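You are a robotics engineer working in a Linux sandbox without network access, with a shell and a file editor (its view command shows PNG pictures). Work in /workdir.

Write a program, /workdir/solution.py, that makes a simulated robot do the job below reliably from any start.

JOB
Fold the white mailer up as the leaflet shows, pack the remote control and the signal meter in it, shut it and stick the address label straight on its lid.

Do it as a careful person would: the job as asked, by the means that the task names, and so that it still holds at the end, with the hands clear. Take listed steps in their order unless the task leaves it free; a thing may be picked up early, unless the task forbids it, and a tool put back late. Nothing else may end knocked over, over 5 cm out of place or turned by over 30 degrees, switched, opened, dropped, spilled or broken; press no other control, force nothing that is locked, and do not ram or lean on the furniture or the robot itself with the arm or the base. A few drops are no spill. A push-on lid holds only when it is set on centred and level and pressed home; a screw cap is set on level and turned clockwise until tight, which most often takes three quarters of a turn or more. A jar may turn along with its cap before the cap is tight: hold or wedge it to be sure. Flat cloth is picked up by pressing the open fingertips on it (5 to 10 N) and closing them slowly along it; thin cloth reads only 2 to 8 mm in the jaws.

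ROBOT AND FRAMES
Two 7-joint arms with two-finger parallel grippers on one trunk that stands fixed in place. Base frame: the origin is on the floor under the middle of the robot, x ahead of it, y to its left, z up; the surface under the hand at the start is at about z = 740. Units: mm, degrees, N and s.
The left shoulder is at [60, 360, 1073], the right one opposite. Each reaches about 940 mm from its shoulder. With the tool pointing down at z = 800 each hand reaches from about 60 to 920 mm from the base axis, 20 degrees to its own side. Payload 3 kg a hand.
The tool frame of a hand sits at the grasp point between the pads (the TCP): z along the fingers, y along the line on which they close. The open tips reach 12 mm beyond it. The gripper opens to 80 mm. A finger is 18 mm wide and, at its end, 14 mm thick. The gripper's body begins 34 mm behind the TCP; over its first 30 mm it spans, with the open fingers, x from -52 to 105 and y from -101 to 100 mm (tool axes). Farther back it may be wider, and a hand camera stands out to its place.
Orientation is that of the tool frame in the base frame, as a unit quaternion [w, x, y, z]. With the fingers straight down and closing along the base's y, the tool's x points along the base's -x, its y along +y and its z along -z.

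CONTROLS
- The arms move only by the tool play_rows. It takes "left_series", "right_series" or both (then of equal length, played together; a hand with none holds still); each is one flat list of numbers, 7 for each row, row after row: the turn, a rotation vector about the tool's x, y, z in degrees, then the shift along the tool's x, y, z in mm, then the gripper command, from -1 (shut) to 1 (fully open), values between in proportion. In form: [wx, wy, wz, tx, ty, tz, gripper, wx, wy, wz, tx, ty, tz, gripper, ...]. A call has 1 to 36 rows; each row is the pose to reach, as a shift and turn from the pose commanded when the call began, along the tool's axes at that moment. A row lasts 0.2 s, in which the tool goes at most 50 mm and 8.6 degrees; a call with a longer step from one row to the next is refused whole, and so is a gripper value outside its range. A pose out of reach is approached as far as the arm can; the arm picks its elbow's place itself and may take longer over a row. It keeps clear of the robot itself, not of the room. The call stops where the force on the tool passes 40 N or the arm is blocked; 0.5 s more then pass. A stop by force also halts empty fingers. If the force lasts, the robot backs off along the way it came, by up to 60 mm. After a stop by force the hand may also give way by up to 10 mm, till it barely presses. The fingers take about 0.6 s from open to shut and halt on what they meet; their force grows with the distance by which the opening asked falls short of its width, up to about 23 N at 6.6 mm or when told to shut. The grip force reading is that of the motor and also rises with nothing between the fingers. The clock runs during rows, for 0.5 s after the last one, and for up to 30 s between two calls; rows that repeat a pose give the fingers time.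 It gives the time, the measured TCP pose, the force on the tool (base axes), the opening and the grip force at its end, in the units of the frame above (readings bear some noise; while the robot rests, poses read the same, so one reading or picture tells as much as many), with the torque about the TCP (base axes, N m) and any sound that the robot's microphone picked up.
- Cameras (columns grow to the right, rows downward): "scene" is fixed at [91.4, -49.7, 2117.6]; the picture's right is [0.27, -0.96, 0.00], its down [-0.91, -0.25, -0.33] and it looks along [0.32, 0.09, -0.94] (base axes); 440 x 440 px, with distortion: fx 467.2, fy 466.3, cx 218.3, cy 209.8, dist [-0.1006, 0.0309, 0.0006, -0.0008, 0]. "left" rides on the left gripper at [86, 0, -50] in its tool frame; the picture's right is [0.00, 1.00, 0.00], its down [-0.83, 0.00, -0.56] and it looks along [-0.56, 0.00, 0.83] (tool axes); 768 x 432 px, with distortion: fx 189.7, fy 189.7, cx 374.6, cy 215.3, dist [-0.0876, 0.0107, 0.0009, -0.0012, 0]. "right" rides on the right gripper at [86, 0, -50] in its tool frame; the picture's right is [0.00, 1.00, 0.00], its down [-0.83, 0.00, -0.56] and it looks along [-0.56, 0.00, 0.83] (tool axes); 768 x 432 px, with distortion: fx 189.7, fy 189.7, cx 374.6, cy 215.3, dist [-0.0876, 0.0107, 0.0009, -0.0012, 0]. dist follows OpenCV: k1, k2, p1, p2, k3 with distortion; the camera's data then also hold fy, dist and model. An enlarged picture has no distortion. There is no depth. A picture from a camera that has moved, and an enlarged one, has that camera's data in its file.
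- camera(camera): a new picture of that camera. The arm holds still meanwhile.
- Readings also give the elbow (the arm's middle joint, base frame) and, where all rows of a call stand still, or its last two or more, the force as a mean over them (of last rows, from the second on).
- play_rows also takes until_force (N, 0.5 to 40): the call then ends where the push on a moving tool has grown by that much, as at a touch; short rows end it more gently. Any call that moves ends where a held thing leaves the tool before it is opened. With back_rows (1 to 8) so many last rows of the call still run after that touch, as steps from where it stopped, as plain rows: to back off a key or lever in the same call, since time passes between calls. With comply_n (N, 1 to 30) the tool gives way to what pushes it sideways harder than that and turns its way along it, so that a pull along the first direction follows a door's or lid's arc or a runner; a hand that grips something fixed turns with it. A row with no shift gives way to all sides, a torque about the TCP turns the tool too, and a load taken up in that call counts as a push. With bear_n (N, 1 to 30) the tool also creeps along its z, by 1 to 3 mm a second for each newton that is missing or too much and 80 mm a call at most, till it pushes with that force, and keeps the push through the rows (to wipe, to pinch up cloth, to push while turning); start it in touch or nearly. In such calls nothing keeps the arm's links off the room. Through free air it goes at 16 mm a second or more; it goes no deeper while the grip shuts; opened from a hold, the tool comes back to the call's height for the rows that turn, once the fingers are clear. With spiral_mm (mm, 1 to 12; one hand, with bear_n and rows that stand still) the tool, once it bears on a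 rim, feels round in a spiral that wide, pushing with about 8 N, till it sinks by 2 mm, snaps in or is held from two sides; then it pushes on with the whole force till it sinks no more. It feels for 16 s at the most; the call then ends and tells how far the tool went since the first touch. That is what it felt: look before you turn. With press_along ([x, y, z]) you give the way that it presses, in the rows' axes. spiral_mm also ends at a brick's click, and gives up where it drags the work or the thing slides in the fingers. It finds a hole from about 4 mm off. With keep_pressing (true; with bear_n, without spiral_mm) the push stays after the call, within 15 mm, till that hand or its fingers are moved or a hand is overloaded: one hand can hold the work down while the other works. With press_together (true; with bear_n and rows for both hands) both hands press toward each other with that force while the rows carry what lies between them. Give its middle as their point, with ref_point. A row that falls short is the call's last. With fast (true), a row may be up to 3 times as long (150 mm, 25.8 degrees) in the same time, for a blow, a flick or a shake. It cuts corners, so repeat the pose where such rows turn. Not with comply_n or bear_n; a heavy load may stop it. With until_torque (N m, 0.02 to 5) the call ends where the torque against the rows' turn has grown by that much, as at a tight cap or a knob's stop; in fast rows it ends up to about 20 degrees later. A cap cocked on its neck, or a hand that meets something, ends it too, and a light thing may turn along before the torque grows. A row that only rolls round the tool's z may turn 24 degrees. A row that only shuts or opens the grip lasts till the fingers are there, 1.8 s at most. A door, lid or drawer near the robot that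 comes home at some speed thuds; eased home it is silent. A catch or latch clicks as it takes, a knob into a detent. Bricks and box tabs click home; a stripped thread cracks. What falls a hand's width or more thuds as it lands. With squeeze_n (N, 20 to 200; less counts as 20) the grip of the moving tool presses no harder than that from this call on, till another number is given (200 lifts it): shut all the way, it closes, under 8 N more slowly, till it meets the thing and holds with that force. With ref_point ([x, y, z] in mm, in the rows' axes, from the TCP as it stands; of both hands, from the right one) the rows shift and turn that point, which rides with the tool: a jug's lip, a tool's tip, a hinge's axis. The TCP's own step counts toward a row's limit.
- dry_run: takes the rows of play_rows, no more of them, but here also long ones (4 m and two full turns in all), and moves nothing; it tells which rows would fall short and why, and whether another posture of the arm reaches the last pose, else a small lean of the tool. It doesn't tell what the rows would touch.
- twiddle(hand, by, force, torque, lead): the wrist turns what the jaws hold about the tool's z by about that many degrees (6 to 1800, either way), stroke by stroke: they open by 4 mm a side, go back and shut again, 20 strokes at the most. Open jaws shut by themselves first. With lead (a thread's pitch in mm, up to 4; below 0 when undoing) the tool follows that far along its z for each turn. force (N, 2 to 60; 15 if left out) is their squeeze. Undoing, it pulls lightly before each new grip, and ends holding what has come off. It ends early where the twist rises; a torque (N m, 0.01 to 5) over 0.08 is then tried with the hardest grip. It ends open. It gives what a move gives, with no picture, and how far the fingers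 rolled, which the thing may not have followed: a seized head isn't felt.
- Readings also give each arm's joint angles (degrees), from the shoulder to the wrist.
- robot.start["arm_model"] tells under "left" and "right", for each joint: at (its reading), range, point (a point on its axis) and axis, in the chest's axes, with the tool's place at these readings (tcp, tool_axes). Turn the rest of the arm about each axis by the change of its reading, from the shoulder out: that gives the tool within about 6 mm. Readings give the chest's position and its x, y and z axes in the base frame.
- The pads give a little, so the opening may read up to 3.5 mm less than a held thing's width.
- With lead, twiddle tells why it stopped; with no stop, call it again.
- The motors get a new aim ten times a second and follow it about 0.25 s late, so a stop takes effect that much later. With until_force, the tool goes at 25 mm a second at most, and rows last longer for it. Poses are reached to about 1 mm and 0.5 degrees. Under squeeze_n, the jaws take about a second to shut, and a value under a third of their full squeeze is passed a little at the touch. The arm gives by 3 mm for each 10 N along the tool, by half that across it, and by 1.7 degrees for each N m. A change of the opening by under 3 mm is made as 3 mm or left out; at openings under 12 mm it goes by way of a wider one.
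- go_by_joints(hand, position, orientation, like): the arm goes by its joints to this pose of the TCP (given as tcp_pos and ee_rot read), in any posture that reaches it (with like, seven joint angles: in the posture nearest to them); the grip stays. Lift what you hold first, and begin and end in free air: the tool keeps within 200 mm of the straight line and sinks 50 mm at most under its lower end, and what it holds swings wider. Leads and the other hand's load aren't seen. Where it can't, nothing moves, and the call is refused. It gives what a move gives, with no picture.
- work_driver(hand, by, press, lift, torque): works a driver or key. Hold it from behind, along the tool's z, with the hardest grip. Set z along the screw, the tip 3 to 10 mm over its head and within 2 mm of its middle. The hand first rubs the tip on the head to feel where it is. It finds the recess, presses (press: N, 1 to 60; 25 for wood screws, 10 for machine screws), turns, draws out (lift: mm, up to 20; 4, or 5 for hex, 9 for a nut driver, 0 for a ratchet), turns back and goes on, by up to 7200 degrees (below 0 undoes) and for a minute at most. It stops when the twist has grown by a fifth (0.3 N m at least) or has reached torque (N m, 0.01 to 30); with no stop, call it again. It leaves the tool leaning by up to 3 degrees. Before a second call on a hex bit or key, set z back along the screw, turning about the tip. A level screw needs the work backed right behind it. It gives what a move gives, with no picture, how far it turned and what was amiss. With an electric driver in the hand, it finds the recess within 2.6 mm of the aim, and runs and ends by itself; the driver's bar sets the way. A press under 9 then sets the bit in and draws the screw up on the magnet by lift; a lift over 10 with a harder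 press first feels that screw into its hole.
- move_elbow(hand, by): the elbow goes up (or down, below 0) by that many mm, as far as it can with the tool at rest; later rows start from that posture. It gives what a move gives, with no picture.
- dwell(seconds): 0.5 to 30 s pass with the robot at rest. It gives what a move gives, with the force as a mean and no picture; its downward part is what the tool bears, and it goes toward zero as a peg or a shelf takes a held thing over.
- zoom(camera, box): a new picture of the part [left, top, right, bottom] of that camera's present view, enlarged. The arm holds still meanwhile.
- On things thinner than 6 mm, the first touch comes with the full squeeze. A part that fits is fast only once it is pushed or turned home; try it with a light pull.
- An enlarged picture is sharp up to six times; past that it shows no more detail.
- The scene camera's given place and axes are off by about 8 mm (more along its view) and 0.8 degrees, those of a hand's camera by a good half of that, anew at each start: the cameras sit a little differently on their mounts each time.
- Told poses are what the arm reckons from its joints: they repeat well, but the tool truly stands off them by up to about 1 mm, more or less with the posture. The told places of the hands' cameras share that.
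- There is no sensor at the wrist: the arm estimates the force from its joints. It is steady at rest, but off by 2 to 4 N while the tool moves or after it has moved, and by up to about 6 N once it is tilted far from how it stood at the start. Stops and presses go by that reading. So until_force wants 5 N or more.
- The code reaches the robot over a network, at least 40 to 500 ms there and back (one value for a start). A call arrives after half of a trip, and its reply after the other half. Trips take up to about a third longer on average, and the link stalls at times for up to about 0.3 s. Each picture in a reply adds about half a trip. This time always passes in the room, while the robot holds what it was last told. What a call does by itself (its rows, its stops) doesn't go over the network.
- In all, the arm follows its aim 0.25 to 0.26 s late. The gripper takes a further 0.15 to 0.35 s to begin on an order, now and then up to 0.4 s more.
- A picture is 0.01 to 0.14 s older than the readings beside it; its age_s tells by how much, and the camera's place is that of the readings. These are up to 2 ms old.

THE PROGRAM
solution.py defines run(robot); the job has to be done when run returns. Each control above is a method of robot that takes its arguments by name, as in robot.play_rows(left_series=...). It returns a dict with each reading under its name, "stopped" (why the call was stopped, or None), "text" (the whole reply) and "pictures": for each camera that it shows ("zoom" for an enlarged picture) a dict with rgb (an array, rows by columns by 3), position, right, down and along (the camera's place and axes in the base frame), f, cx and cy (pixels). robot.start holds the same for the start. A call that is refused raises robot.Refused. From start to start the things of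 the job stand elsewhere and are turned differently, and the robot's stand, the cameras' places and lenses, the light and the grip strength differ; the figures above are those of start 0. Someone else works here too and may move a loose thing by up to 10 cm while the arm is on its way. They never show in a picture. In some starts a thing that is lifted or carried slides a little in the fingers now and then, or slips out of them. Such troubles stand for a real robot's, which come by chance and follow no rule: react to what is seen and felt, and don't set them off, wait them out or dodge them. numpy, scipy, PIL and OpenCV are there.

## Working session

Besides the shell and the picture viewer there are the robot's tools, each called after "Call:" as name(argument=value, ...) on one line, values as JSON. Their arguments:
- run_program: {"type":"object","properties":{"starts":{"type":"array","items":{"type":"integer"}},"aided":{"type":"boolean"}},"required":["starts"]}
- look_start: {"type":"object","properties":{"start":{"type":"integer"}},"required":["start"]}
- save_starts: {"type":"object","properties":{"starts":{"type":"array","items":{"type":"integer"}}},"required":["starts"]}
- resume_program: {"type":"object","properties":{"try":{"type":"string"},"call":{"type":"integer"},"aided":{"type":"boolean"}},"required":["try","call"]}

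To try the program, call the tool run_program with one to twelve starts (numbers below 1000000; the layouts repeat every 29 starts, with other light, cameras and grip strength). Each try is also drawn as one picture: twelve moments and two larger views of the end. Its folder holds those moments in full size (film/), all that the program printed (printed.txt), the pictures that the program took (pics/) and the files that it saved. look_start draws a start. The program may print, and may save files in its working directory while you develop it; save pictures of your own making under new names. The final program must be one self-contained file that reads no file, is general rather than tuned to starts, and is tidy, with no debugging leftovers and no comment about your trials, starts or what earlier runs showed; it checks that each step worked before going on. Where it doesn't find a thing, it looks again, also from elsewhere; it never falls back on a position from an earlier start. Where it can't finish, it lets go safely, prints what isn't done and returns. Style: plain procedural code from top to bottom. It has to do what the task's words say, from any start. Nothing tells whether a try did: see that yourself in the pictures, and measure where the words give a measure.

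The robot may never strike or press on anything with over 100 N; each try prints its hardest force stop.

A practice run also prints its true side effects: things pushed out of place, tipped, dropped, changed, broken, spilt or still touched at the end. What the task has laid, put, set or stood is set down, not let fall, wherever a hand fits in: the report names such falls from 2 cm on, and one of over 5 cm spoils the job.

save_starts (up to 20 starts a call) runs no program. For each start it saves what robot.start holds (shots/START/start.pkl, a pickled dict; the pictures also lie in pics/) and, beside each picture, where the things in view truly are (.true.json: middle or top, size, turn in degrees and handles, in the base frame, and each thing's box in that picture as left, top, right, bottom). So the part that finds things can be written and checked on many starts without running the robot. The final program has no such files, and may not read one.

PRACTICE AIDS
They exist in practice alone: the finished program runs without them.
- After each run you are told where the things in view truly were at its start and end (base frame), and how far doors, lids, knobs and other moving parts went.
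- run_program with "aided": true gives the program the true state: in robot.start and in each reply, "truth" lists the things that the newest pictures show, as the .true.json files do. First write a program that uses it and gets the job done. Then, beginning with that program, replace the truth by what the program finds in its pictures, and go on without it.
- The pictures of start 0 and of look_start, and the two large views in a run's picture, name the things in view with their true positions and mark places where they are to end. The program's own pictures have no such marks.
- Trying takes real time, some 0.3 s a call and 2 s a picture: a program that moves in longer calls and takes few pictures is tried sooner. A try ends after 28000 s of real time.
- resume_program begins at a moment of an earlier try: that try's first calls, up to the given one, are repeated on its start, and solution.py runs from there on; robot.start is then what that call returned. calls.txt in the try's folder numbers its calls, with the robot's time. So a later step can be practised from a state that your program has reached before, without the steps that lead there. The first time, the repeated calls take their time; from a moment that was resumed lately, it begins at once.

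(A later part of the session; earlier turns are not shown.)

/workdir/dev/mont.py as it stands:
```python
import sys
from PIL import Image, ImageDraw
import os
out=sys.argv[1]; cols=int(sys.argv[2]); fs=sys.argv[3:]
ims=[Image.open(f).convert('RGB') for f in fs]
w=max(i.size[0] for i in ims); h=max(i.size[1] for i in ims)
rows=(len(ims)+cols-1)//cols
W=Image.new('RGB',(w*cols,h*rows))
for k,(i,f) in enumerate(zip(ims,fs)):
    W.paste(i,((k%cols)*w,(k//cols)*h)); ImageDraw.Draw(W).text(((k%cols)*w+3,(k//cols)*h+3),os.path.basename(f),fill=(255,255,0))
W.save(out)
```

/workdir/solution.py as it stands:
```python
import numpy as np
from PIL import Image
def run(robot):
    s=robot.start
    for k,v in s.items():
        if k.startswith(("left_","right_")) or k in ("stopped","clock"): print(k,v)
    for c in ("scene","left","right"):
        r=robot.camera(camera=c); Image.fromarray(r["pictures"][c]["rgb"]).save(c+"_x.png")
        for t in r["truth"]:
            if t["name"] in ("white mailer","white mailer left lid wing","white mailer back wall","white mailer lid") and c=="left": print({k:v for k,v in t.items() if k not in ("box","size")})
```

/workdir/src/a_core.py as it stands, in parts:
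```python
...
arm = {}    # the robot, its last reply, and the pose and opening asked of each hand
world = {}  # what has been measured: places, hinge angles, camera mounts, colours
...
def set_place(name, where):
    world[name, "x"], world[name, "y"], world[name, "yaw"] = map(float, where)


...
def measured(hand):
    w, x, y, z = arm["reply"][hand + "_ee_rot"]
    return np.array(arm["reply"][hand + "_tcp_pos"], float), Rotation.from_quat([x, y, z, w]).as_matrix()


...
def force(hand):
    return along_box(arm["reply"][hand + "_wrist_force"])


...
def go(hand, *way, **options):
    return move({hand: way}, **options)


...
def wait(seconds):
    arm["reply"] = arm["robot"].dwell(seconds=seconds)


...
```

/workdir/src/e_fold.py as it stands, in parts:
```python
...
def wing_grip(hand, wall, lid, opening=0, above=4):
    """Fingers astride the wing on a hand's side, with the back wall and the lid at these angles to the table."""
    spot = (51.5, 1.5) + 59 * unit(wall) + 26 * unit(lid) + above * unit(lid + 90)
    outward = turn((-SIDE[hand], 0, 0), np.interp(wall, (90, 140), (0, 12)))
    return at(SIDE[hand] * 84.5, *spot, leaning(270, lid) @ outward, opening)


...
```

```bash
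cd /workdir && sed -n 95,280p src/a_core.py; cat > /tmp/x.py <<'EOF'

def experiment():
    hand="left"
    p,R=measured(hand)
    print("left",p,"right",measured("right")[0],force("right"))
    yaw=world["box","yaw"]
    from scipy.optimize import least_squares
    def res(w):
        set_place("box",w); q,Q,_=wing_grip(hand,0,0)
        return np.r_[(q-p)[:2],100*(Q-R).ravel()]
    w=least_squares(res,[460,150,-100]).x; set_place("box",w); print("box",w)
    arm[hand]=wing_grip(hand,0,0)
    ang=np.linspace(5,147,32)
    for i in range(0,32,4):
        go(hand, *[wing_grip(hand, now, np.interp(now, (0, 30, 70, 147), (0, 14, 8, 10))) for now in ang[i:i+4]], mm=10)
        wait(0.5)
EOF
python mk.py joints=1 resume=112_start158:4 exp=/tmp/x.py
```

```text
def mirrored(hand, azimuth):
    return azimuth if hand == "right" else 180 - azimuth


# ---------------------------------------------------------------- motion

def measured(hand):
    w, x, y, z = arm["reply"][hand + "_ee_rot"]
    return np.array(arm["reply"][hand + "_tcp_pos"], float), Rotation.from_quat([x, y, z, w]).as_matrix()


def tip(hand):
    position, axes = measured(hand)
    return along_box(position + axes @ TIP - point(0, 0, 0))


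def force(hand):
    return along_box(arm["reply"][hand + "_wrist_force"])


def width(hand):
    return arm["reply"][hand + "_width"]


def off_shoulder(hand, position, axes):
    """A position moved away from the shoulder, where the elbow cannot bend far enough for an upright hand."""
    wrist = position - 210 * axes[:, 2] - SHOULDER[hand]
    distance = np.linalg.norm(wrist[:2])
    short = 88 + np.sqrt(max(0, 210 ** 2 - wrist[2] ** 2)) - distance
    return position + np.append(wrist[:2] / distance, 0) * max(0, short) * (axes[2, 2] < -0.9)


def rows_along(hand, way, mm, degrees):
    position, axes, _ = arm[hand]
    rows = []
    for goal, goal_axes, opening in way:
        swing = Rotation.from_matrix(axes.T @ goal_axes).as_rotvec(degrees=True)
        count = int(max(1, np.ceil(np.linalg.norm(goal - position) / mm), np.ceil(np.linalg.norm(swing) / degrees)))
        for part in np.arange(1, count + 1) / count:
            turned = axes @ turn(swing, part)
            rows.append((off_shoulder(hand, position + (goal - position) * part, turned), turned, opening))
        position, axes = goal, goal_axes
    return rows


def move(ways, mm=40, degrees=8, slack=12, **options):
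    """Play one list of poses (position, axes, opening) for each hand, at most mm and degrees a row."""
    rows = {hand: rows_along(hand, way, mm, degrees) for hand, way in ways.items()}
    count, arm["busy"] = max(map(len, rows.values())), next(iter(ways))
    for first in range(0, count, 36):
        batch = {hand: [mine[min(k, len(mine) - 1)] for k in range(first, min(first + 36, count))]
                 for hand, mine in rows.items()}
        series = {}
        for hand, mine in batch.items():
            start, start_axes, _ = arm[hand]
            series[hand + "_series"] = [float(number) for position, axes, opening in mine for number in (
                *Rotation.from_matrix(start_axes.T @ axes).as_rotvec(degrees=True),
                *((position - start) @ start_axes), np.clip(opening / 40 - 1, -1, 1))]
        reply = arm["reply"] = arm["robot"].play_rows(**series, **options)
        arm["clicks"] += "click" in str(reply.get("heard"))
        stop = reply["stopped"]
        for hand, mine in batch.items():
            astray = stop or "bear_n" in options or f"{hand} hand out of reach" in reply["text"]
            arm[hand] = (*measured(hand), mine[-1][2]) if astray else mine[-1]
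        if stop and ("left the tool" in stop or "until_force" in options):
            return False
        if stop:
            raise Trouble("a move was stopped: " + stop)
        for hand in batch:
            if np.linalg.norm(measured(hand)[0] - arm[hand][0]) > slack:
                raise Trouble(f"the {hand} hand fell short of its aim")
    return True


def go(hand, *way, **options):
    return move({hand: way}, **options)


def persist(hand, *way, **options):
    """Follow a short way, and finish it slowly where a jolt of the card stops the move."""
    try:
        go(hand, *way, **options)
    except Trouble:
        go(hand, *way[-1:] * 3, **{**options, "mm": 1.2})


def shifted(hand, by=(0, 0, 0), opening=None):
    position, axes, asked = arm[hand]
    return position + by, axes, asked if opening is None else opening


def jaws(hand, opening, rows=4, **options):
    go(hand, *[shifted(hand, opening=opening)] * rows, **options)
    return width(hand)


def wait(seconds):
    arm["reply"] = arm["robot"].dwell(seconds=seconds)


def edge_on(ways, newtons):
    """Go slowly from pose to pose till the push on the hands has grown by some newtons. Tells at which pose."""
    free = {hand: force(hand) for hand in ways}
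    for step, poses in enumerate(zip(*ways.values())):
        move({hand: [pose] for hand, pose in zip(ways, poses)}, mm=2.5, slack=25)
        if np.mean([np.linalg.norm(force(hand) - free[hand]) for hand in ways]) > newtons:
            break
    return step


def feel_table(poses):
    """Set fingertips gently on the table, where their poses would just touch it. Tells how high each one met it."""
    def raised(heights):
        return {hand: [(position + (0, 0, heights[hand]), *rest)] for hand, (position, *rest) in poses.items()}

    for z, mm in ((40, 30), (6, 11)):
        move(raised(dict.fromkeys(poses, z)), mm=mm)
    move(raised(dict.fromkeys(poses, -1)), mm=1.2, until_force=30)
    met = {hand: measured(hand)[0][2] - pose[0][2] for hand, pose in poses.items()}
    if max(met.values()) > 2.1:
        raise Trouble("a finger came down on something")
    move(raised({hand: z + 3 for hand, z in met.items()}))
    return met


def bear(hand, newtons, by=(0, 0, 0), rows=6):
    """Press straight down and keep the push while the other hand works."""
    down = [float(number) for number in -arm[hand][1][2]]
    go(hand, *[shifted(hand, by)] * rows, bear_n=newtons, keep_pressing=True, press_along=down)


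def lift_off(hand, by=20):
    pose = shifted(hand, (0, 0, by))
    go(hand, pose, pose, mm=15, slack=99)
    arm[hand] = (*measured(hand), pose[2])


def natural_joints(hand, position, axes):
    bearing = SIDE[hand] * np.degrees(np.arctan2(*(position - SHOULDER[hand])[1::-1]))
    camera = wrap(SIDE[hand] * np.degrees(np.arctan2(axes[1, 0], axes[0, 0])) + 90) + 90
    return [bearing, -10, 0, 145, 0, 40, bearing - camera]


def forward(hand, joints):
    """The pose of the tool, and a point on each joint's axis and its direction, at some joint angles."""
    start = arm["robot"].start
    model = start["arm_model"][hand]
    axes, origin = np.array(start["chest axes"]).T, np.array(start["chest position"], float)
    pivots, directions = [], []
    for pivot, direction, angle in zip(model["point"], model["axis"], joints - np.array(model["at"])):
        pivots.append(origin + axes @ pivot)
        directions.append(axes @ direction)
        axes = axes @ turn(direction, angle)
        origin = pivots[-1] - axes @ pivot
    return origin + axes @ model["tcp"], axes @ np.array(model["tool_axes"]).T, np.array(pivots), np.array(directions)


def by_joints(hand, position, axes, like=None):
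    """Tells whether the robot found a way."""
    x, y, z, w = Rotation.from_matrix(axes).as_quat().tolist()
    posture = {} if like is None else {"like": [float(angle) for angle in like]}
    try:
        arm["reply"] = arm["robot"].go_by_joints(hand=hand, position=position.tolist(), orientation=[w, x, y, z],
                                                 **posture)
    except arm["robot"].Refused:
        return False
    if arm["reply"]["stopped"]:
        arm[hand] = (*measured(hand), arm[hand][2])
        raise Trouble("a move was stopped: " + arm["reply"]["stopped"])
    arm[hand] = (position, axes, arm[hand][2])
    return True


def travel(hand, pose, joints=None):
    """Go through free air into the given posture or one with the elbow up: at once, in stages or by way of another."""
    position, axes = off_shoulder(hand, *pose[:2]), pose[1]
    like = natural_joints(hand, position, axes) if joints is None else joints
    for _ in range(2):
        if by_joints(hand, position, axes, like):
            return
        for stage in np.linspace(arm["reply"][hand + "_joint angles"], like, 6)[1:-1]:
            spot, turned = forward(hand, stage)[:2]
            by_joints(hand, np.append(spot[:2], max(spot[2], TABLE + 280)), turned, stage)
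        if by_joints(hand, position, axes, like):
            return
        if not by_joints(hand, position, axes):
112_start158 call 244
```

Call:
resume_program(try="111_start158", call=302, aided=true)

```text
start 158: the program ran to its end; ended at 566 s after 5 calls; force stops 0; side effects: mailer is still touched; mailer left dust is still touched; mailer right side is still touched; picture: runs/114_start158/film.png
truly, at the start (base frame, mm): white mailer middle [557.0, 58.0, 741.0], turned 117.0 degrees; remote control middle [345.0, 275.0, 748.0], turned -38.0 degrees; white mailer inside top [553.0, 56.0, 743.0], turned 117.0 degrees; signal meter middle [477.0, 367.0, 748.0], turned 39.0 degrees; address label middle [378.0, -199.0, 815.0], turned -104.0 degrees; white mailer right inner wall middle [471.0, 227.0, 741.0], turned to -0.0 degrees (shut 90.0, open 0.0); white mailer left lid wing middle [461.0, -109.0, 741.0], turned to 0.0 degrees (shut 90.0, open 0.0); white mailer left back ear middle [538.0, -81.0, 741.0], turned to 0.0 degrees (shut 90.0, open 0.0); white mailer lid middle [413.0, -15.0, 741.0], turned to -0.0 degrees (shut 90.0, open 0.0); white mailer back wall middle [484.0, 21.0, 741.0], turned to -0.0 degrees (shut 90.0, open 0.0); white mailer right wall top middle [485.0, 199.0, 741.0], turned to -0.0 degrees (shut 90.0, open 0.0); label feeder middle [418.0, -210.0, 777.0], turned -104.0 degrees; white mailer right outer wall middle [500.0, 170.0, 741.0], turned to -0.0 degrees (shut 90.0, open 0.0); white mailer right front ear middle [576.0, 196.0, 741.0], turned to -0.0 degrees (shut 90.0, open 0.0); white mailer left outer wall middle [613.0, -54.0, 741.0], turned to -0.0 degrees (shut 90.0, open 0.0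); white mailer tuck flap middle [346.0, -49.0, 741.0], turned to -0.0 degrees (shut 90.0, open 0.0)
truly, at the end (base frame, mm): white mailer middle [459.0, 154.0, 752.0], turned -100.0 degrees; remote control middle [362.0, 440.0, 748.0], turned 7.0 degrees; white mailer inside top [463.0, 153.0, 754.0], turned -100.0 degrees; signal meter middle [538.0, 439.0, 748.0], turned 39.0 degrees; address label middle [378.0, -199.0, 815.0], turned -104.0 degrees; white mailer left lid wing middle [614.0, 213.0, 829.0], turned to 90.3 degrees (shut 90.0, open 0.0); white mailer front wall middle [400.0, 164.0, 769.0], turned to 80.9 degrees (shut 90.0, open 0.0); white mailer left back ear middle [552.0, 254.0, 778.0], turned to 0.2 degrees (shut 90.0, open 0.0); white mailer right outer wall middle [438.0, 30.0, 753.0], turned to 2.8 degrees (shut 90.0, open 0.0); white mailer right front ear middle [375.0, 53.0, 766.0], turned to -15.0 degrees (shut 90.0, open 0.0); white mailer lid middle [606.0, 128.0, 809.0], turned to -13.8 degrees (shut 90.0, open 0.0); white mailer back wall middle [534.0, 141.0, 778.0], turned to 19.9 degrees (shut 90.0, open 0.0); white mailer right wall top middle [432.0, -2.0, 755.0], turned to 0.0 degrees (shut 90.0, open 0.0); white mailer right back ear middle [513.0, 28.0, 777.0], turned to 0.1 degrees (shut 90.0, open 0.0); white mailer tuck flap middle [655.0, 120.0, 850.0], turned to 65.8 degrees (shut 90.0, open 0.0); white mailer right inner wall middle [426.0, -33.0, 756.0], turned to 0.0 degrees (shut 90.0, open 0.0)
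truly, parts that move: white mailer right inner wall turns from 90 (shut) to 0 (open) degrees: -0 at the start, -0 to -0 on the way, 0 at the end; white mailer left lid wing turns from 90 (shut) to 0 (open) degrees: 0 at the start, 0 to 153.9 on the way, 90.3 at the end; white mailer left back ear turns from 90 (shut) to 0 (open) degrees: 0 at the start, 0 to 0.3 on the way, 0.2 at the end; white mailer lid turns from 90 (shut) to 0 (open) degrees: -0 at the start, -13.8 to -0 on the way, -13.8 at the end; white mailer back wall turns from 90 (shut) to 0 (open) degrees: -0 at the start, -0 to 19.9 on the way, 19.9 at the end; white mailer right wall top turns from 90 (shut) to 0 (open) degrees: -0 at the start, -0 to -0 on the way, 0 at the end; white mailer right outer wall turns from 90 (shut) to 0 (open) degrees: -0 at the start, -0 to 2.8 on the way, 2.8 at the end; white mailer right front ear turns from 90 (shut) to 0 (open) degrees: -0 at the start, -34.1 to 0.6 on the way, -15 at the end
left [608.3 212.2 769.2] right [432.2 107.6 757.5] [ 0.8 -2.  27. ]
box [459.3 152.4 -99.9]
Traceback (most recent call last):
  File "solution.py", line 2110, in run
    experiment()
    ~~~~~~~~~~^^
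  File "solution.py", line 2141, in experiment
    go(hand, *[wing_grip(hand, now, np.interp(now, (0, 30, 70, 147), (0, 14, 8, 10))) for now in ang[i:i+4]], mm=10)
    ~~^^^^^^^^^^^^^^^^^^^^^^^^^^^^^^^^^^^^^^^^^^^^^^^^^^^^^^^^^^^^^^^^^^^^^^^^^^^^^^^^^^^^^^^^^^^^^^^^^^^^^^^^^^^^^^
  File "solution.py", line 170, in go
    return move({hand: way}, **options)
  File "solution.py", line 165, in move
    raise Trouble(f"the {hand} hand fell short of its aim")
<run_path>.Trouble: the left hand fell short of its aim

step 0 calls 249 t 565.8
```

```bash
cd /workdir && cut -c1-260 runs/114_start158/log.txt | grep -v "^\[[0-9]*\] experiment" | head -30; python dev/mont.py /tmp/m.png 3 runs/113_start158/scene_x.png runs/113_start158/left_x.png runs/113_start158/right_x.png
```

```text
[245 561s] play experiment:2141 | l [-82.9 131.9  37. ] F[ 0.2 -3.6 -7.2] w2.8 q[ 16  31   0 123   0  27   5]   front=81 back=16 lid=-7 tuck=66 lw=90 rfe=-15 box@[0.1 1.7 2. ]-1t1 remote@[-266.6 -145.3    8. ]107 meter@[-295.8   28.3    8. ]139 label@[360.2 -1
[246 562s] dwel experiment:2142 | l [-83.1 132.   37. ] F[ 0.  -3.1 -7.1] w2.8 q[ 16  31   0 123   0  27   5] | r [ 48.7 -13.3   7. ] F[ 1.6 -0.2 27.8] w79.7 q[ 87  44 -32 120  -6  14  80]   
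[247 563s] play experiment:2141 | l [-83.8 126.9  56.6] F[-0.4 -2.2 -6. ] w2.8 q[ 16  26  -1 128   0  21   6]   back=18 lid=-10 box@[-0.9  1.6  8. ]-0t6
[248 564s] dwel experiment:2142 | l [-83.7 127.2  56.9] F[-0.5 -2.6 -6. ] w2.8 q[ 16  26  -1 128   0  21   6] | r [ 48.2 -13.4   9.7] F[ 2.2 -2.2 27.2] w79.7 q[ 87  44 -32 120  -6  14  80]   ro=2
[249 566s] play experiment:2141 | l [-85.4 118.6  72.9] F[-1.6  3.3 -5.9] w2.8 q[ 16  24  -1 129   0  26   5]   lid=-14 box@[-1.5 -0.6 12. ]-0t12
[249 566s] Traceback (most recent call last):
  File "solution.py", line 2110, in run
    experiment()
    ~~~~~~~~~~^^
  File "solution.py", line 2141, in experiment
    go(hand, *[wing_grip(hand, now, np.interp(now, (0, 30, 70, 147), (0, 14, 8, 10))) for now in ang[i:i+4]], mm=10)
    ~~^^^^^^^^^^^^^^^^^^^^^^^^^^^^^^^^^^^^^^^^^^^^^^^^^^^^^^^^^^^^^^^^^^^^^^^^^^^^^^^^^^^^^^^^^^^^^^^^^^^^^^^^^^^^^^
  File "solution.py", line 170, in go
    return move({hand: way}, **options)
  File "solution.py", line 165, in move
    raise Trouble(f"the {hand} hand fell short of its aim")
<run_path>.Trouble: the left hand fell short of its aim

[249 566s] END cpu 0.635770799
```

```bash
cd /workdir && cat > solution.py <<'EOF'
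def run(robot):
    print(robot.start["text"][:1500])
EOF
python dev/mont.py /tmp/m.png 2 runs/111_start158/pics/332_zoom.png runs/111_start158/pics/333_zoom.png; sed -n 280,303p runs/111_start158/calls.txt | tr '\n' ';'; echo; sed -n 252,273p runs/112_start158/calls.txt | tr '\n' ';'
```

```text
280 524.5 s play_rows;281 527.8 s play_rows;282 529.0 s play_rows;283 530.3 s play_rows;284 531.3 s play_rows;285 532.1 s play_rows;286 534.9 s go_by_joints;287 536.3 s go_by_joints;288 538.9 s play_rows;289 539.0 s zoom;290 539.2 s zoom;291 543.0 s go_by_joints;292 544.5 s go_by_joints;293 546.3 s play_rows;294 547.7 s play_rows;295 548.9 s play_rows;296 550.1 s play_rows;297 551.3 s play_rows;298 553.2 s play_rows;299 554.4 s play_rows;300 555.6 s play_rows;301 557.2 s play_rows;302 559.2 s play_rows;303 565.6 s play_rows;
252 480.3 s play_rows;253 481.6 s play_rows;254 482.8 s play_rows;255 485.3 s go_by_joints;256 486.5 s go_by_joints;257 488.7 s play_rows;258 488.8 s zoom;259 489.0 s zoom;260 492.4 s go_by_joints;261 493.9 s go_by_joints;262 495.5 s play_rows;263 496.7 s play_rows;264 497.9 s play_rows;265 499.1 s play_rows;266 500.4 s play_rows;267 502.2 s play_rows;268 503.4 s play_rows;269 504.6 s play_rows;270 506.3 s play_rows;271 508.3 s play_rows;272 515.3 s play_rows;273 516.3 s play_rows;
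```

Call:
resume_program(try="111_start158", call=301)

```text
start 158: the program ran to its end; ended at 557 s after 0 calls; force stops 0; side effects: mailer is still touched; mailer right side is still touched; picture: runs/115_start158/film.png
truly, at the start (base frame, mm): white mailer middle [557.0, 58.0, 741.0], turned 117.0 degrees; remote control middle [345.0, 275.0, 748.0], turned -38.0 degrees; white mailer inside top [553.0, 56.0, 743.0], turned 117.0 degrees; signal meter middle [477.0, 367.0, 748.0], turned 39.0 degrees; address label middle [378.0, -199.0, 815.0], turned -104.0 degrees; white mailer right inner wall middle [471.0, 227.0, 741.0], turned to -0.0 degrees (shut 90.0, open 0.0); white mailer left lid wing middle [461.0, -109.0, 741.0], turned to 0.0 degrees (shut 90.0, open 0.0); white mailer left back ear middle [538.0, -81.0, 741.0], turned to 0.0 degrees (shut 90.0, open 0.0); white mailer lid middle [413.0, -15.0, 741.0], turned to -0.0 degrees (shut 90.0, open 0.0); white mailer back wall middle [484.0, 21.0, 741.0], turned to -0.0 degrees (shut 90.0, open 0.0); white mailer right wall top middle [485.0, 199.0, 741.0], turned to -0.0 degrees (shut 90.0, open 0.0); label feeder middle [418.0, -210.0, 777.0], turned -104.0 degrees; white mailer right outer wall middle [500.0, 170.0, 741.0], turned to -0.0 degrees (shut 90.0, open 0.0); white mailer right front ear middle [576.0, 196.0, 741.0], turned to -0.0 degrees (shut 90.0, open 0.0); white mailer left outer wall middle [613.0, -54.0, 741.0], turned to -0.0 degrees (shut 90.0, open 0.0); white mailer tuck flap middle [346.0, -49.0, 741.0], turned to -0.0 degrees (shut 90.0, open 0.0)
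truly, at the end (base frame, mm): white mailer middle [460.0, 153.0, 741.0], turned -100.0 degrees; remote control middle [362.0, 440.0, 748.0], turned 7.0 degrees; white mailer inside top [464.0, 152.0, 743.0], turned -100.0 degrees; signal meter middle [538.0, 439.0, 748.0], turned 39.0 degrees; address label middle [378.0, -199.0, 815.0], turned -104.0 degrees; white mailer left lid wing middle [632.0, 209.0, 767.0], turned to 90.6 degrees (shut 90.0, open 0.0); white mailer front wall middle [405.0, 163.0, 770.0], turned to 80.9 degrees (shut 90.0, open 0.0); white mailer left back ear middle [558.0, 253.0, 743.0], turned to 0.2 degrees (shut 90.0, open 0.0); white mailer right front ear middle [379.0, 51.0, 768.0], turned to -15.0 degrees (shut 90.0, open 0.0); white mailer right outer wall middle [438.0, 29.0, 741.0], turned to 0.0 degrees (shut 90.0, open 0.0); white mailer lid middle [618.0, 125.0, 746.0], turned to -0.7 degrees (shut 90.0, open 0.0); white mailer back wall middle [540.0, 139.0, 743.0], turned to 2.5 degrees (shut 90.0, open 0.0); white mailer right wall top middle [433.0, -3.0, 741.0], turned to 0.0 degrees (shut 90.0, open 0.0); white mailer tuck flap middle [677.0, 115.0, 771.0], turned to 65.8 degrees (shut 90.0, open 0.0); white mailer right back ear middle [519.0, 26.0, 743.0], turned to 0.2 degrees (shut 90.0, open 0.0); white mailer right inner wall middle [427.0, -35.0, 742.0], turned to 0.0 degrees (shut 90.0, open 0.0)
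truly, parts that move: white mailer right inner wall turns from 90 (shut) to 0 (open) degrees: -0 at the start, -0 to -0 on the way, 0 at the end; white mailer left lid wing turns from 90 (shut) to 0 (open) degrees: 0 at the start, 0 to 153.9 on the way, 90.6 at the end; white mailer left back ear turns from 90 (shut) to 0 (open) degrees: 0 at the start, 0 to 0.3 on the way, 0.2 at the end; white mailer lid turns from 90 (shut) to 0 (open) degrees: -0 at the start, -0.7 to -0 on the way, -0.7 at the end; white mailer back wall turns from 90 (shut) to 0 (open) degrees: -0 at the start, -0 to 2.5 on the way, 2.5 at the end; white mailer right wall top turns from 90 (shut) to 0 (open) degrees: -0 at the start, -0 to -0 on the way, 0 at the end; white mailer right outer wall turns from 90 (shut) to 0 (open) degrees: -0 at the start, -0 to 0.2 on the way, 0 at the end; white mailer right front ear turns from 90 (shut) to 0 (open) degrees: -0 at the start, -34.1 to 0.6 on the way, -15 at the end
clock: 557.2
left_tcp_pos: [608.2, 211.5, 768.7]
left_ee_rot: [-0.076, 0.086, 0.993, 0.006]
left_wrist_force: [-1.9, -1.8, 0.2]
left_wrist_torque: [0.27, -0.13, 0.02]
left_width: 35.6
left_finger_force: 0.1
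left_joint angles: [14.9, 36.0, 0.0, 114.6, 1.3, 38.2, 4.0]
left_elbow: [304.0, 295.0, 1280.0]
right_tcp_pos: [432.0, 107.6, 757.5]
right_ee_rot: [0.206, 0.083, 0.975, -0.018]
right_wrist_force: [-1.9, -0.7, 27.0]
right_still pressing with: 27
right_wrist_torque: [-0.74, 0.28, -0.28]
right_width: 79.7
right_finger_force: 0.5
right_joint angles: [86.9, 44.3, -31.7, 120.3, -5.9, 13.2, 79.8]
right_elbow: [118.0, -92.0, 1250.0]
left joints allow a turn about the tool's z of: [250.0, -140.0]
chest position: [-0.6, -0.1, 1073.0]
chest axes: [[1.0, 0.0, 0.0004], [0.0, 1.0, 0.0001], [-0.0004, -0.0001, 1.0]]
```

```bash
cd /workdir && awk '{printf "%s%s ", ($4=="zoom"?"\n"$1":"$2:""), substr($4,1,1)}' runs/111_start158/calls.txt | grep -v "^[0-9.:]*z $" | tail -14 | cut -c1-150; echo; grep -E "fit_box|####|work_place" runs/112_start158/log.txt | cut -c1-220 | tail -18; cat dev/off.py; python dev/mont.py /tmp/m.png 4 runs/111_start158/pics/{254,255,284,285,300,301,332,333}_zoom.png
```

```text
41:61.3z g g p c g g p c c g p c 
54:87.4z p p p p p p p p p p g g p 
69:114.3z g g p p p p p p p p p p p p p g g p 
89:164.8z g g p p p p p p p p p p p p g g p 
108:211.2z g g p p p p p p p p p p p g g p 
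126:246.6z g g p p p p p p p p p p p p p p p p p p p p p p p p p p p p p p d p p p p g g p 
168:318.4z g g p p p p p p p p g g p 
183:344.0z g g p p p p p p p p p p p p p p p p p p p p p p d p p p p g g p 
217:408.6z g g p p p p p p p p p p p p p p p p p d p p p g g p 
245:456.6z g g p p p p p p p p g g p 
260:481.8z g g p p p p p p p p p p p p p p p p d p p p p p p g g p 
290:539.2z g g p p p p p p p p p p p p p p p g g p 
312:579.9z g g p c c g g p 
322:589.2z g g p c c g g p 

[108 215s] == work_place cpu 1.8 front [ 473.6  129.8 -103.5] -> [446. 104. -90.]
[125 250s] == fit_box cpu 0.3 [456.  103.5 -86.7] share 0.94 box err uv[ 1.5 -0.1] yaw 0.3 (age 0) 
[125 250s] == work_place cpu 0.5 front [456.  103.5 -86.7] -> [456.  103.5 -86.7]
[167 323s] == fit_box cpu 0.9 [452.3 105.  -86.6] share 0.95 box err uv[1.  0.3] yaw 0.4 (age 0) front=92 lfe=-14 rfe=-14/-15
[167 323s] #### step 2 creasing the tuck flap
[167 323s] == work_place cpu 1.5 flaps [452.3 105.  -86.6] -> [358. 128. -90.]
[182 351s] == fit_box cpu 0.3 [356.8 127.3 -90.2] share 0.94 box err uv[ 0.7 -0.2] yaw -0.2 (age 0) front=92 lfe=-14 rfe=-15
[182 351s] == work_place cpu 0.5 flaps [356.8 127.3 -90.2] -> [356.8 127.3 -90.2]
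[216 414s] == fit_box cpu 1.0 [356.8 126.6 -90.2] share 0.95 box err uv[ 0.4 -0.2] yaw -0.2 (age 0) front=92 tuck=70/66 lfe=-14 rfe=-15
[216 414s] #### step 3 creasing the wings
[216 414s] == work_place cpu 0.5 flaps [356.8 126.6 -90.2] -> [356.8 126.6 -90.2]
[244 463s] == fit_box cpu 1.0 [355.  124.7 -90.1] share 0.93 box err uv[ 0.3 -0. ] yaw -0.1 (age 0) front=91 tuck=70/66 lw=93/90 lfe=-14 rw=93/90 rfe=-15
[244 463s] #### step 4 raising the back wall
[244 463s] == work_place cpu 1.1 ears [355.  124.7 -90.1] -> [ 462.  152. -100.]
[259 489s] == fit_box cpu 0.3 [460.8 151.6 -99.9] share 0.93 box err uv[ 0.4 -0.1] yaw 0.1 (age 0) front=91 tuck=70/66 lw=93/90 lfe=-14/-15 rw=92/90 rfe=-15
[259 489s] == work_place cpu 0.6 ears [460.8 151.6 -99.9] -> [460.8 151.6 -99.9]
[288 543s] == fit_box cpu 1.1 [460.3 151.6 -99.9] share 0.90 box err uv[0.3 0.4] yaw 0.1 (age 0) front=85 back=83/83 lid=-79/-79 tuck=70/66 lw=92/90 lfe=-15/-15 lbe=-23/-24 rw=92/90 rfe=-15 rbe=-22/-24
[288 543s] #### step 5 folding the ears in
import sys,time,glob,pickle
exec(compile(''.join(open(f).read() for f in sorted(glob.glob('/workdir/src/[a-h]_*.py'))),'sol','exec'))
np.set_printoptions(precision=1,suppress=True,linewidth=200)
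THING = {"box": "white mailer", "remote": "remote control", "meter": "signal meter", "label": "address label"}
def rdir(r): return glob.glob(f'/workdir/runs/{r}')[0] if glob.glob(f'/workdir/runs/{r}') else glob.glob(f'/workdir/runs/{r}*')[0]
def loadv(r,n,setworld=True):
    d=pickle.load(open(f'{rdir(r)}/v{n:03d}.pkl','rb'))
    if setworld: world.clear(); world.update(d['world']); arm['reply']=d['reply']
    v=d['view']; v['tones']=(v['rgb']/d['world'][v['hand'],'wood']).astype(np.float32); v['truth']=d['truth']
    return v
def loads(r,k):
    d=pickle.load(open(f'{rdir(r)}/state{k:02d}.pkl','rb')); world.clear(); world.update(d['world']); arm.update(d['arm']); return d
def err(name,T):
    t=T[THING[name]]; d=(place(name)[:2]-t['centre'][:2])@spin(t['yaw'])[:2,:2]
    return np.r_[d,wrap(world[name,'yaw']-t['yaw'],360 if name in('box','label') else 180)]
def draw(v,name,img=None,col=(255,0,0)):
    img=np.ascontiguousarray(v['rgb']).copy() if img is None else img
    for axes,origin,outline,half in plates(name).values():
        P=origin+outline@axes[:,:2].T
        Q=np.vstack([np.linspace(a,b,6) for a,b in zip(P,np.roll(P,-1,0))])
        cv2.polylines(img,[np.int32(project(v,Q)*16)],True,col,1,cv2.LINE_AA,4)
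    return img
def sheet(imgs,path,cols=2,h=430):
    imgs=[cv2.resize(i,(int(i.shape[1]*h/i.shape[0]),h),interpolation=cv2.INTER_AREA) for i in imgs]; w=max(i.shape[1] for i in imgs)
    imgs=[np.pad(i,((0,0),(0,w-i.shape[1]),(0,0))) for i in imgs]; imgs+=[imgs[0]*0]*(-len(imgs)%cols)
    cv2.imwrite(path,np.vstack([np.hstack(imgs[k:k+cols]) for k in range(0,len(imgs),cols)])[...,::-1])
```

View /tmp/m.png

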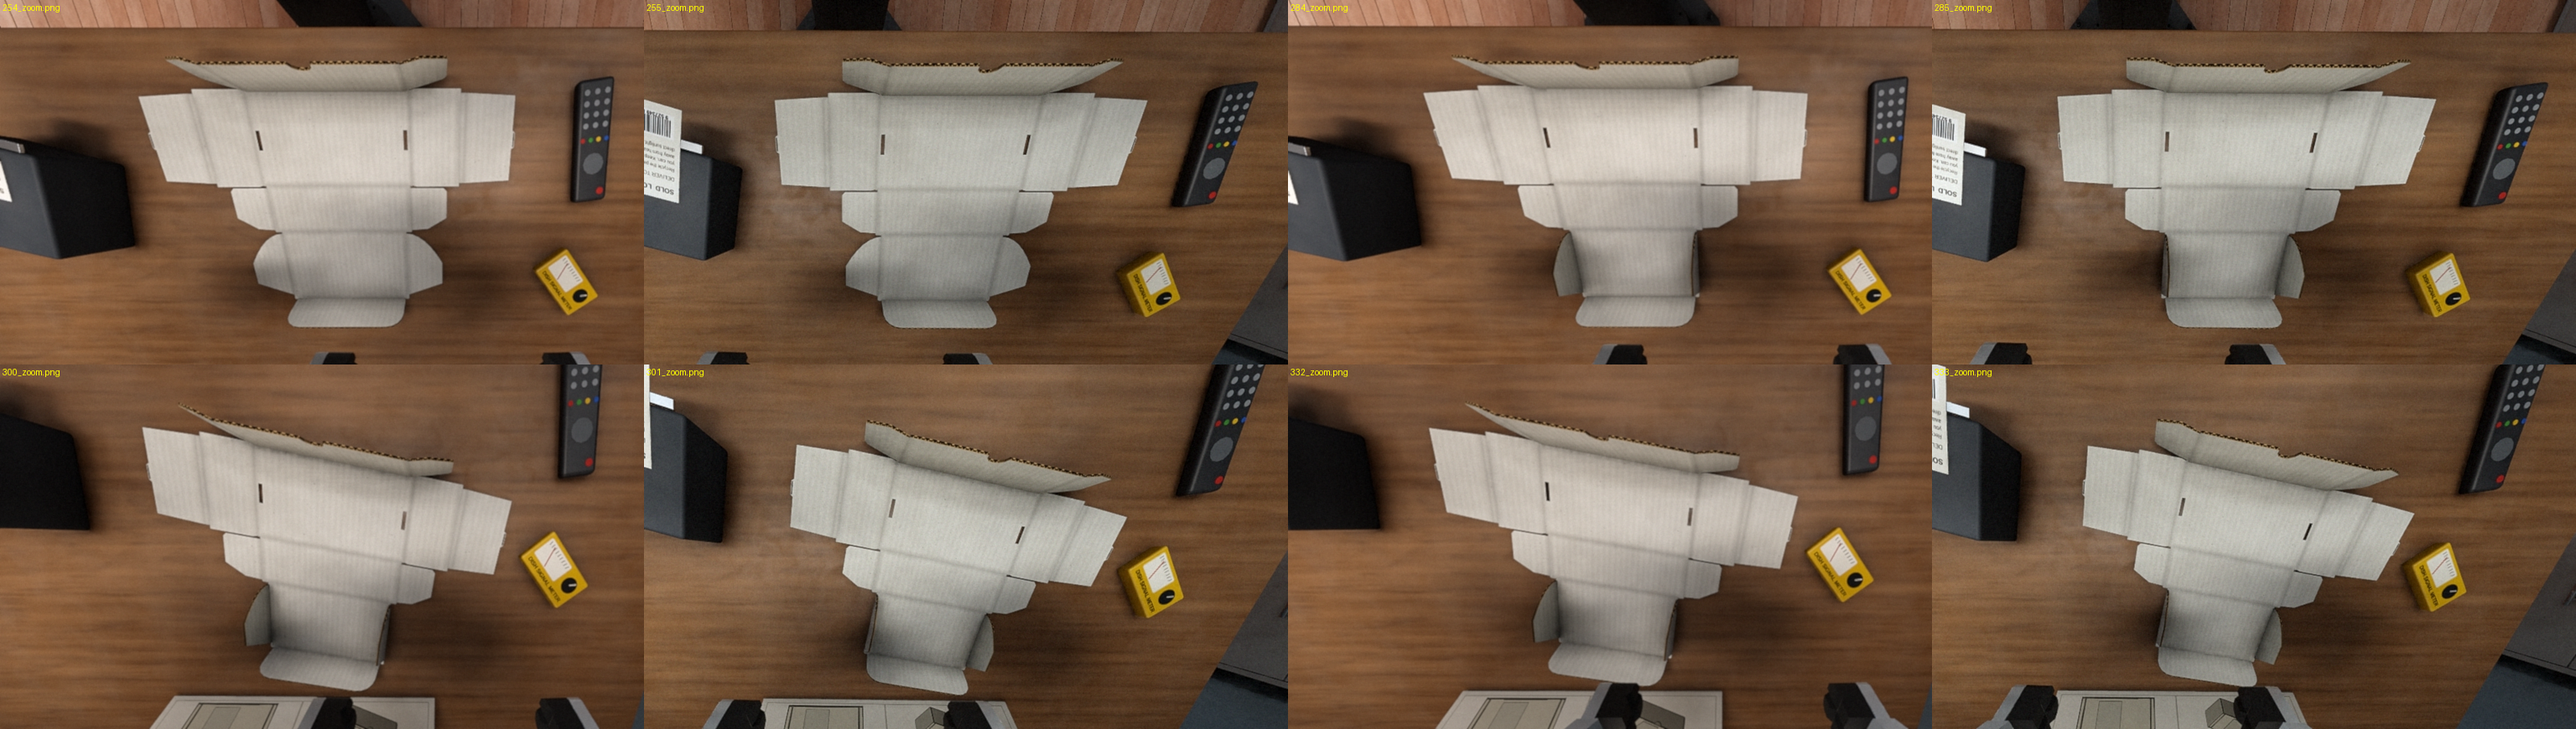

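Call:
resume_program(try="111_start158", call=273)

```text
start 158: the program ran to its end; ended at 504 s after 0 calls; force stops 0; side effects: mailer is still touched; mailer right side is still touched; picture: runs/116_start158/film.png
truly, at the start (base frame, mm): white mailer middle [557.0, 58.0, 741.0], turned 117.0 degrees; remote control middle [345.0, 275.0, 748.0], turned -38.0 degrees; white mailer inside top [553.0, 56.0, 743.0], turned 117.0 degrees; signal meter middle [477.0, 367.0, 748.0], turned 39.0 degrees; address label middle [378.0, -199.0, 815.0], turned -104.0 degrees; white mailer right inner wall middle [471.0, 227.0, 741.0], turned to -0.0 degrees (shut 90.0, open 0.0); white mailer left lid wing middle [461.0, -109.0, 741.0], turned to 0.0 degrees (shut 90.0, open 0.0); white mailer left back ear middle [538.0, -81.0, 741.0], turned to 0.0 degrees (shut 90.0, open 0.0); white mailer lid middle [413.0, -15.0, 741.0], turned to -0.0 degrees (shut 90.0, open 0.0); white mailer back wall middle [484.0, 21.0, 741.0], turned to -0.0 degrees (shut 90.0, open 0.0); white mailer right wall top middle [485.0, 199.0, 741.0], turned to -0.0 degrees (shut 90.0, open 0.0); label feeder middle [418.0, -210.0, 777.0], turned -104.0 degrees; white mailer right outer wall middle [500.0, 170.0, 741.0], turned to -0.0 degrees (shut 90.0, open 0.0); white mailer right front ear middle [576.0, 196.0, 741.0], turned to -0.0 degrees (shut 90.0, open 0.0); white mailer left outer wall middle [613.0, -54.0, 741.0], turned to -0.0 degrees (shut 90.0, open 0.0); white mailer tuck flap middle [346.0, -49.0, 741.0], turned to -0.0 degrees (shut 90.0, open 0.0)
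truly, at the end (base frame, mm): white mailer middle [459.0, 153.0, 741.0], turned -100.0 degrees; remote control middle [362.0, 440.0, 748.0], turned 7.0 degrees; white mailer inside top [463.0, 153.0, 743.0], turned -100.0 degrees; signal meter middle [538.0, 439.0, 748.0], turned 39.0 degrees; address label middle [378.0, -199.0, 815.0], turned -104.0 degrees; white mailer left lid wing middle [631.0, 209.0, 767.0], turned to 90.7 degrees (shut 90.0, open 0.0); white mailer front wall middle [404.0, 163.0, 770.0], turned to 80.9 degrees (shut 90.0, open 0.0); white mailer right front ear middle [379.0, 51.0, 768.0], turned to -15.0 degrees (shut 90.0, open 0.0); white mailer left back ear middle [557.0, 253.0, 743.0], turned to 0.2 degrees (shut 90.0, open 0.0); white mailer right outer wall middle [438.0, 30.0, 741.0], turned to 0.0 degrees (shut 90.0, open 0.0); white mailer back wall middle [539.0, 140.0, 743.0], turned to 2.3 degrees (shut 90.0, open 0.0); white mailer lid middle [617.0, 126.0, 745.0], turned to -0.7 degrees (shut 90.0, open 0.0); white mailer right wall top middle [433.0, -3.0, 741.0], turned to 0.0 degrees (shut 90.0, open 0.0); white mailer right back ear middle [518.0, 27.0, 743.0], turned to 0.2 degrees (shut 90.0, open 0.0); white mailer left outer wall middle [480.0, 277.0, 742.0], turned to 0.5 degrees (shut 90.0, open 0.0); white mailer tuck flap middle [676.0, 116.0, 771.0], turned to 65.8 degrees (shut 90.0, open 0.0)
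truly, parts that move: white mailer right inner wall turns from 90 (shut) to 0 (open) degrees: -0 at the start, -0 to -0 on the way, 0 at the end; white mailer left lid wing turns from 90 (shut) to 0 (open) degrees: 0 at the start, 0 to 153.9 on the way, 90.7 at the end; white mailer left back ear turns from 90 (shut) to 0 (open) degrees: 0 at the start, 0 to 0.3 on the way, 0.2 at the end; white mailer lid turns from 90 (shut) to 0 (open) degrees: -0 at the start, -0.7 to -0 on the way, -0.7 at the end; white mailer back wall turns from 90 (shut) to 0 (open) degrees: -0 at the start, -0 to 2.3 on the way, 2.3 at the end; white mailer right wall top turns from 90 (shut) to 0 (open) degrees: -0 at the start, -0 to -0 on the way, 0 at the end; white mailer right outer wall turns from 90 (shut) to 0 (open) degrees: -0 at the start, -0 to 0.2 on the way, 0 at the end; white mailer right front ear turns from 90 (shut) to 0 (open) degrees: -0 at the start, -34.1 to 0.6 on the way, -15 at the end
clock: 504.2
left_tcp_pos: [586.2, 215.5, 806.4]
left_ee_rot: [0.101, 0.086, 0.991, -0.009]
left_wrist_force: [-0.9, -0.6, 0.6]
left_wrist_torque: [0.11, -0.05, -0.04]
left_width: 0.0
left_finger_force: 26.8
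left_joint angles: [17.0, 25.2, -1.8, 134.7, -2.4, 8.6, 7.9]
left_elbow: [261.0, 301.0, 1324.0]
right_tcp_pos: [431.8, 108.5, 757.5]
right_ee_rot: [0.207, 0.084, 0.975, -0.019]
right_wrist_force: [-2.3, -0.9, 26.9]
right_still pressing with: 27
right_wrist_torque: [-0.56, 0.45, -0.01]
right_width: 79.7
right_finger_force: 0.5
right_joint angles: [87.1, 44.5, -31.8, 120.1, -5.9, 13.3, 79.9]
right_elbow: [117.0, -91.0, 1249.0]
left joints allow a turn about the tool's z of: [260.0, -160.0]
chest position: [-0.7, -0.1, 1073.0]
chest axes: [[1.0, -0.0001, 0.0005], [0.0001, 1.0, 0.0001], [-0.0005, -0.0001, 1.0]]
stopped in row 11 (left hand): the held thing left the tool; the commanded pose is now the measured one
```

```bash
cd /workdir && grep -l "left the tool" runs/*/log.txt | wc -l; ls runs/*/log.txt | wc -l; grep "left the tool" runs/*/log.txt | sed -E 's#runs/([0-9]+_start[0-9]+)/log.txt:\[[^]]*\] +[a-z_]+ ([a-z_]+):.*#\2 \1#' | sort | awk '{c[$1]++; l[$1]=l[$1]" "$2} END{for(k in c) print k,c[k],substr(l[k],1,330)}'; grep -n "go(\|move(" src/*.py | grep -E "if |return|=\s*(go|move)\(" | cut -c1-190
```

```text
41
117
lift_off 2  089_start16 100_start7
carry 14  089_start10 089_start16 092_start9 092_start9 100_start12 100_start12 100_start2 100_start2 100_start3 102_start16 104_start86 107_start99 109_start135 109_start135
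tuck_in 4  100_start22 104_start27 107_start103 109_start71
take_label 1  087_start15
seat_tab 8  104_start24 104_start64 104_start7 106_start71 109_start120 109_start71 109_start71 109_start71
persist 28  089_start10 092_start10 092_start11 092_start25 092_start6 100_start12 100_start22 100_start5 100_start8 101_start7 102_start19 102_start21 104_start18 104_start7 104_start78 104_start86 107_start71 107_start90 108_start116 108_start121 108_start130 108_start99 109_start116 109_start120 109_start133 109_start133 109_start135 10
src/a_core.py:170:    return move({hand: way}, **options)
src/f_pack.py:49:    if not go(hand, item_grip(place(name), camera, 6, breadth + 22), mm=5, until_force=9):
```

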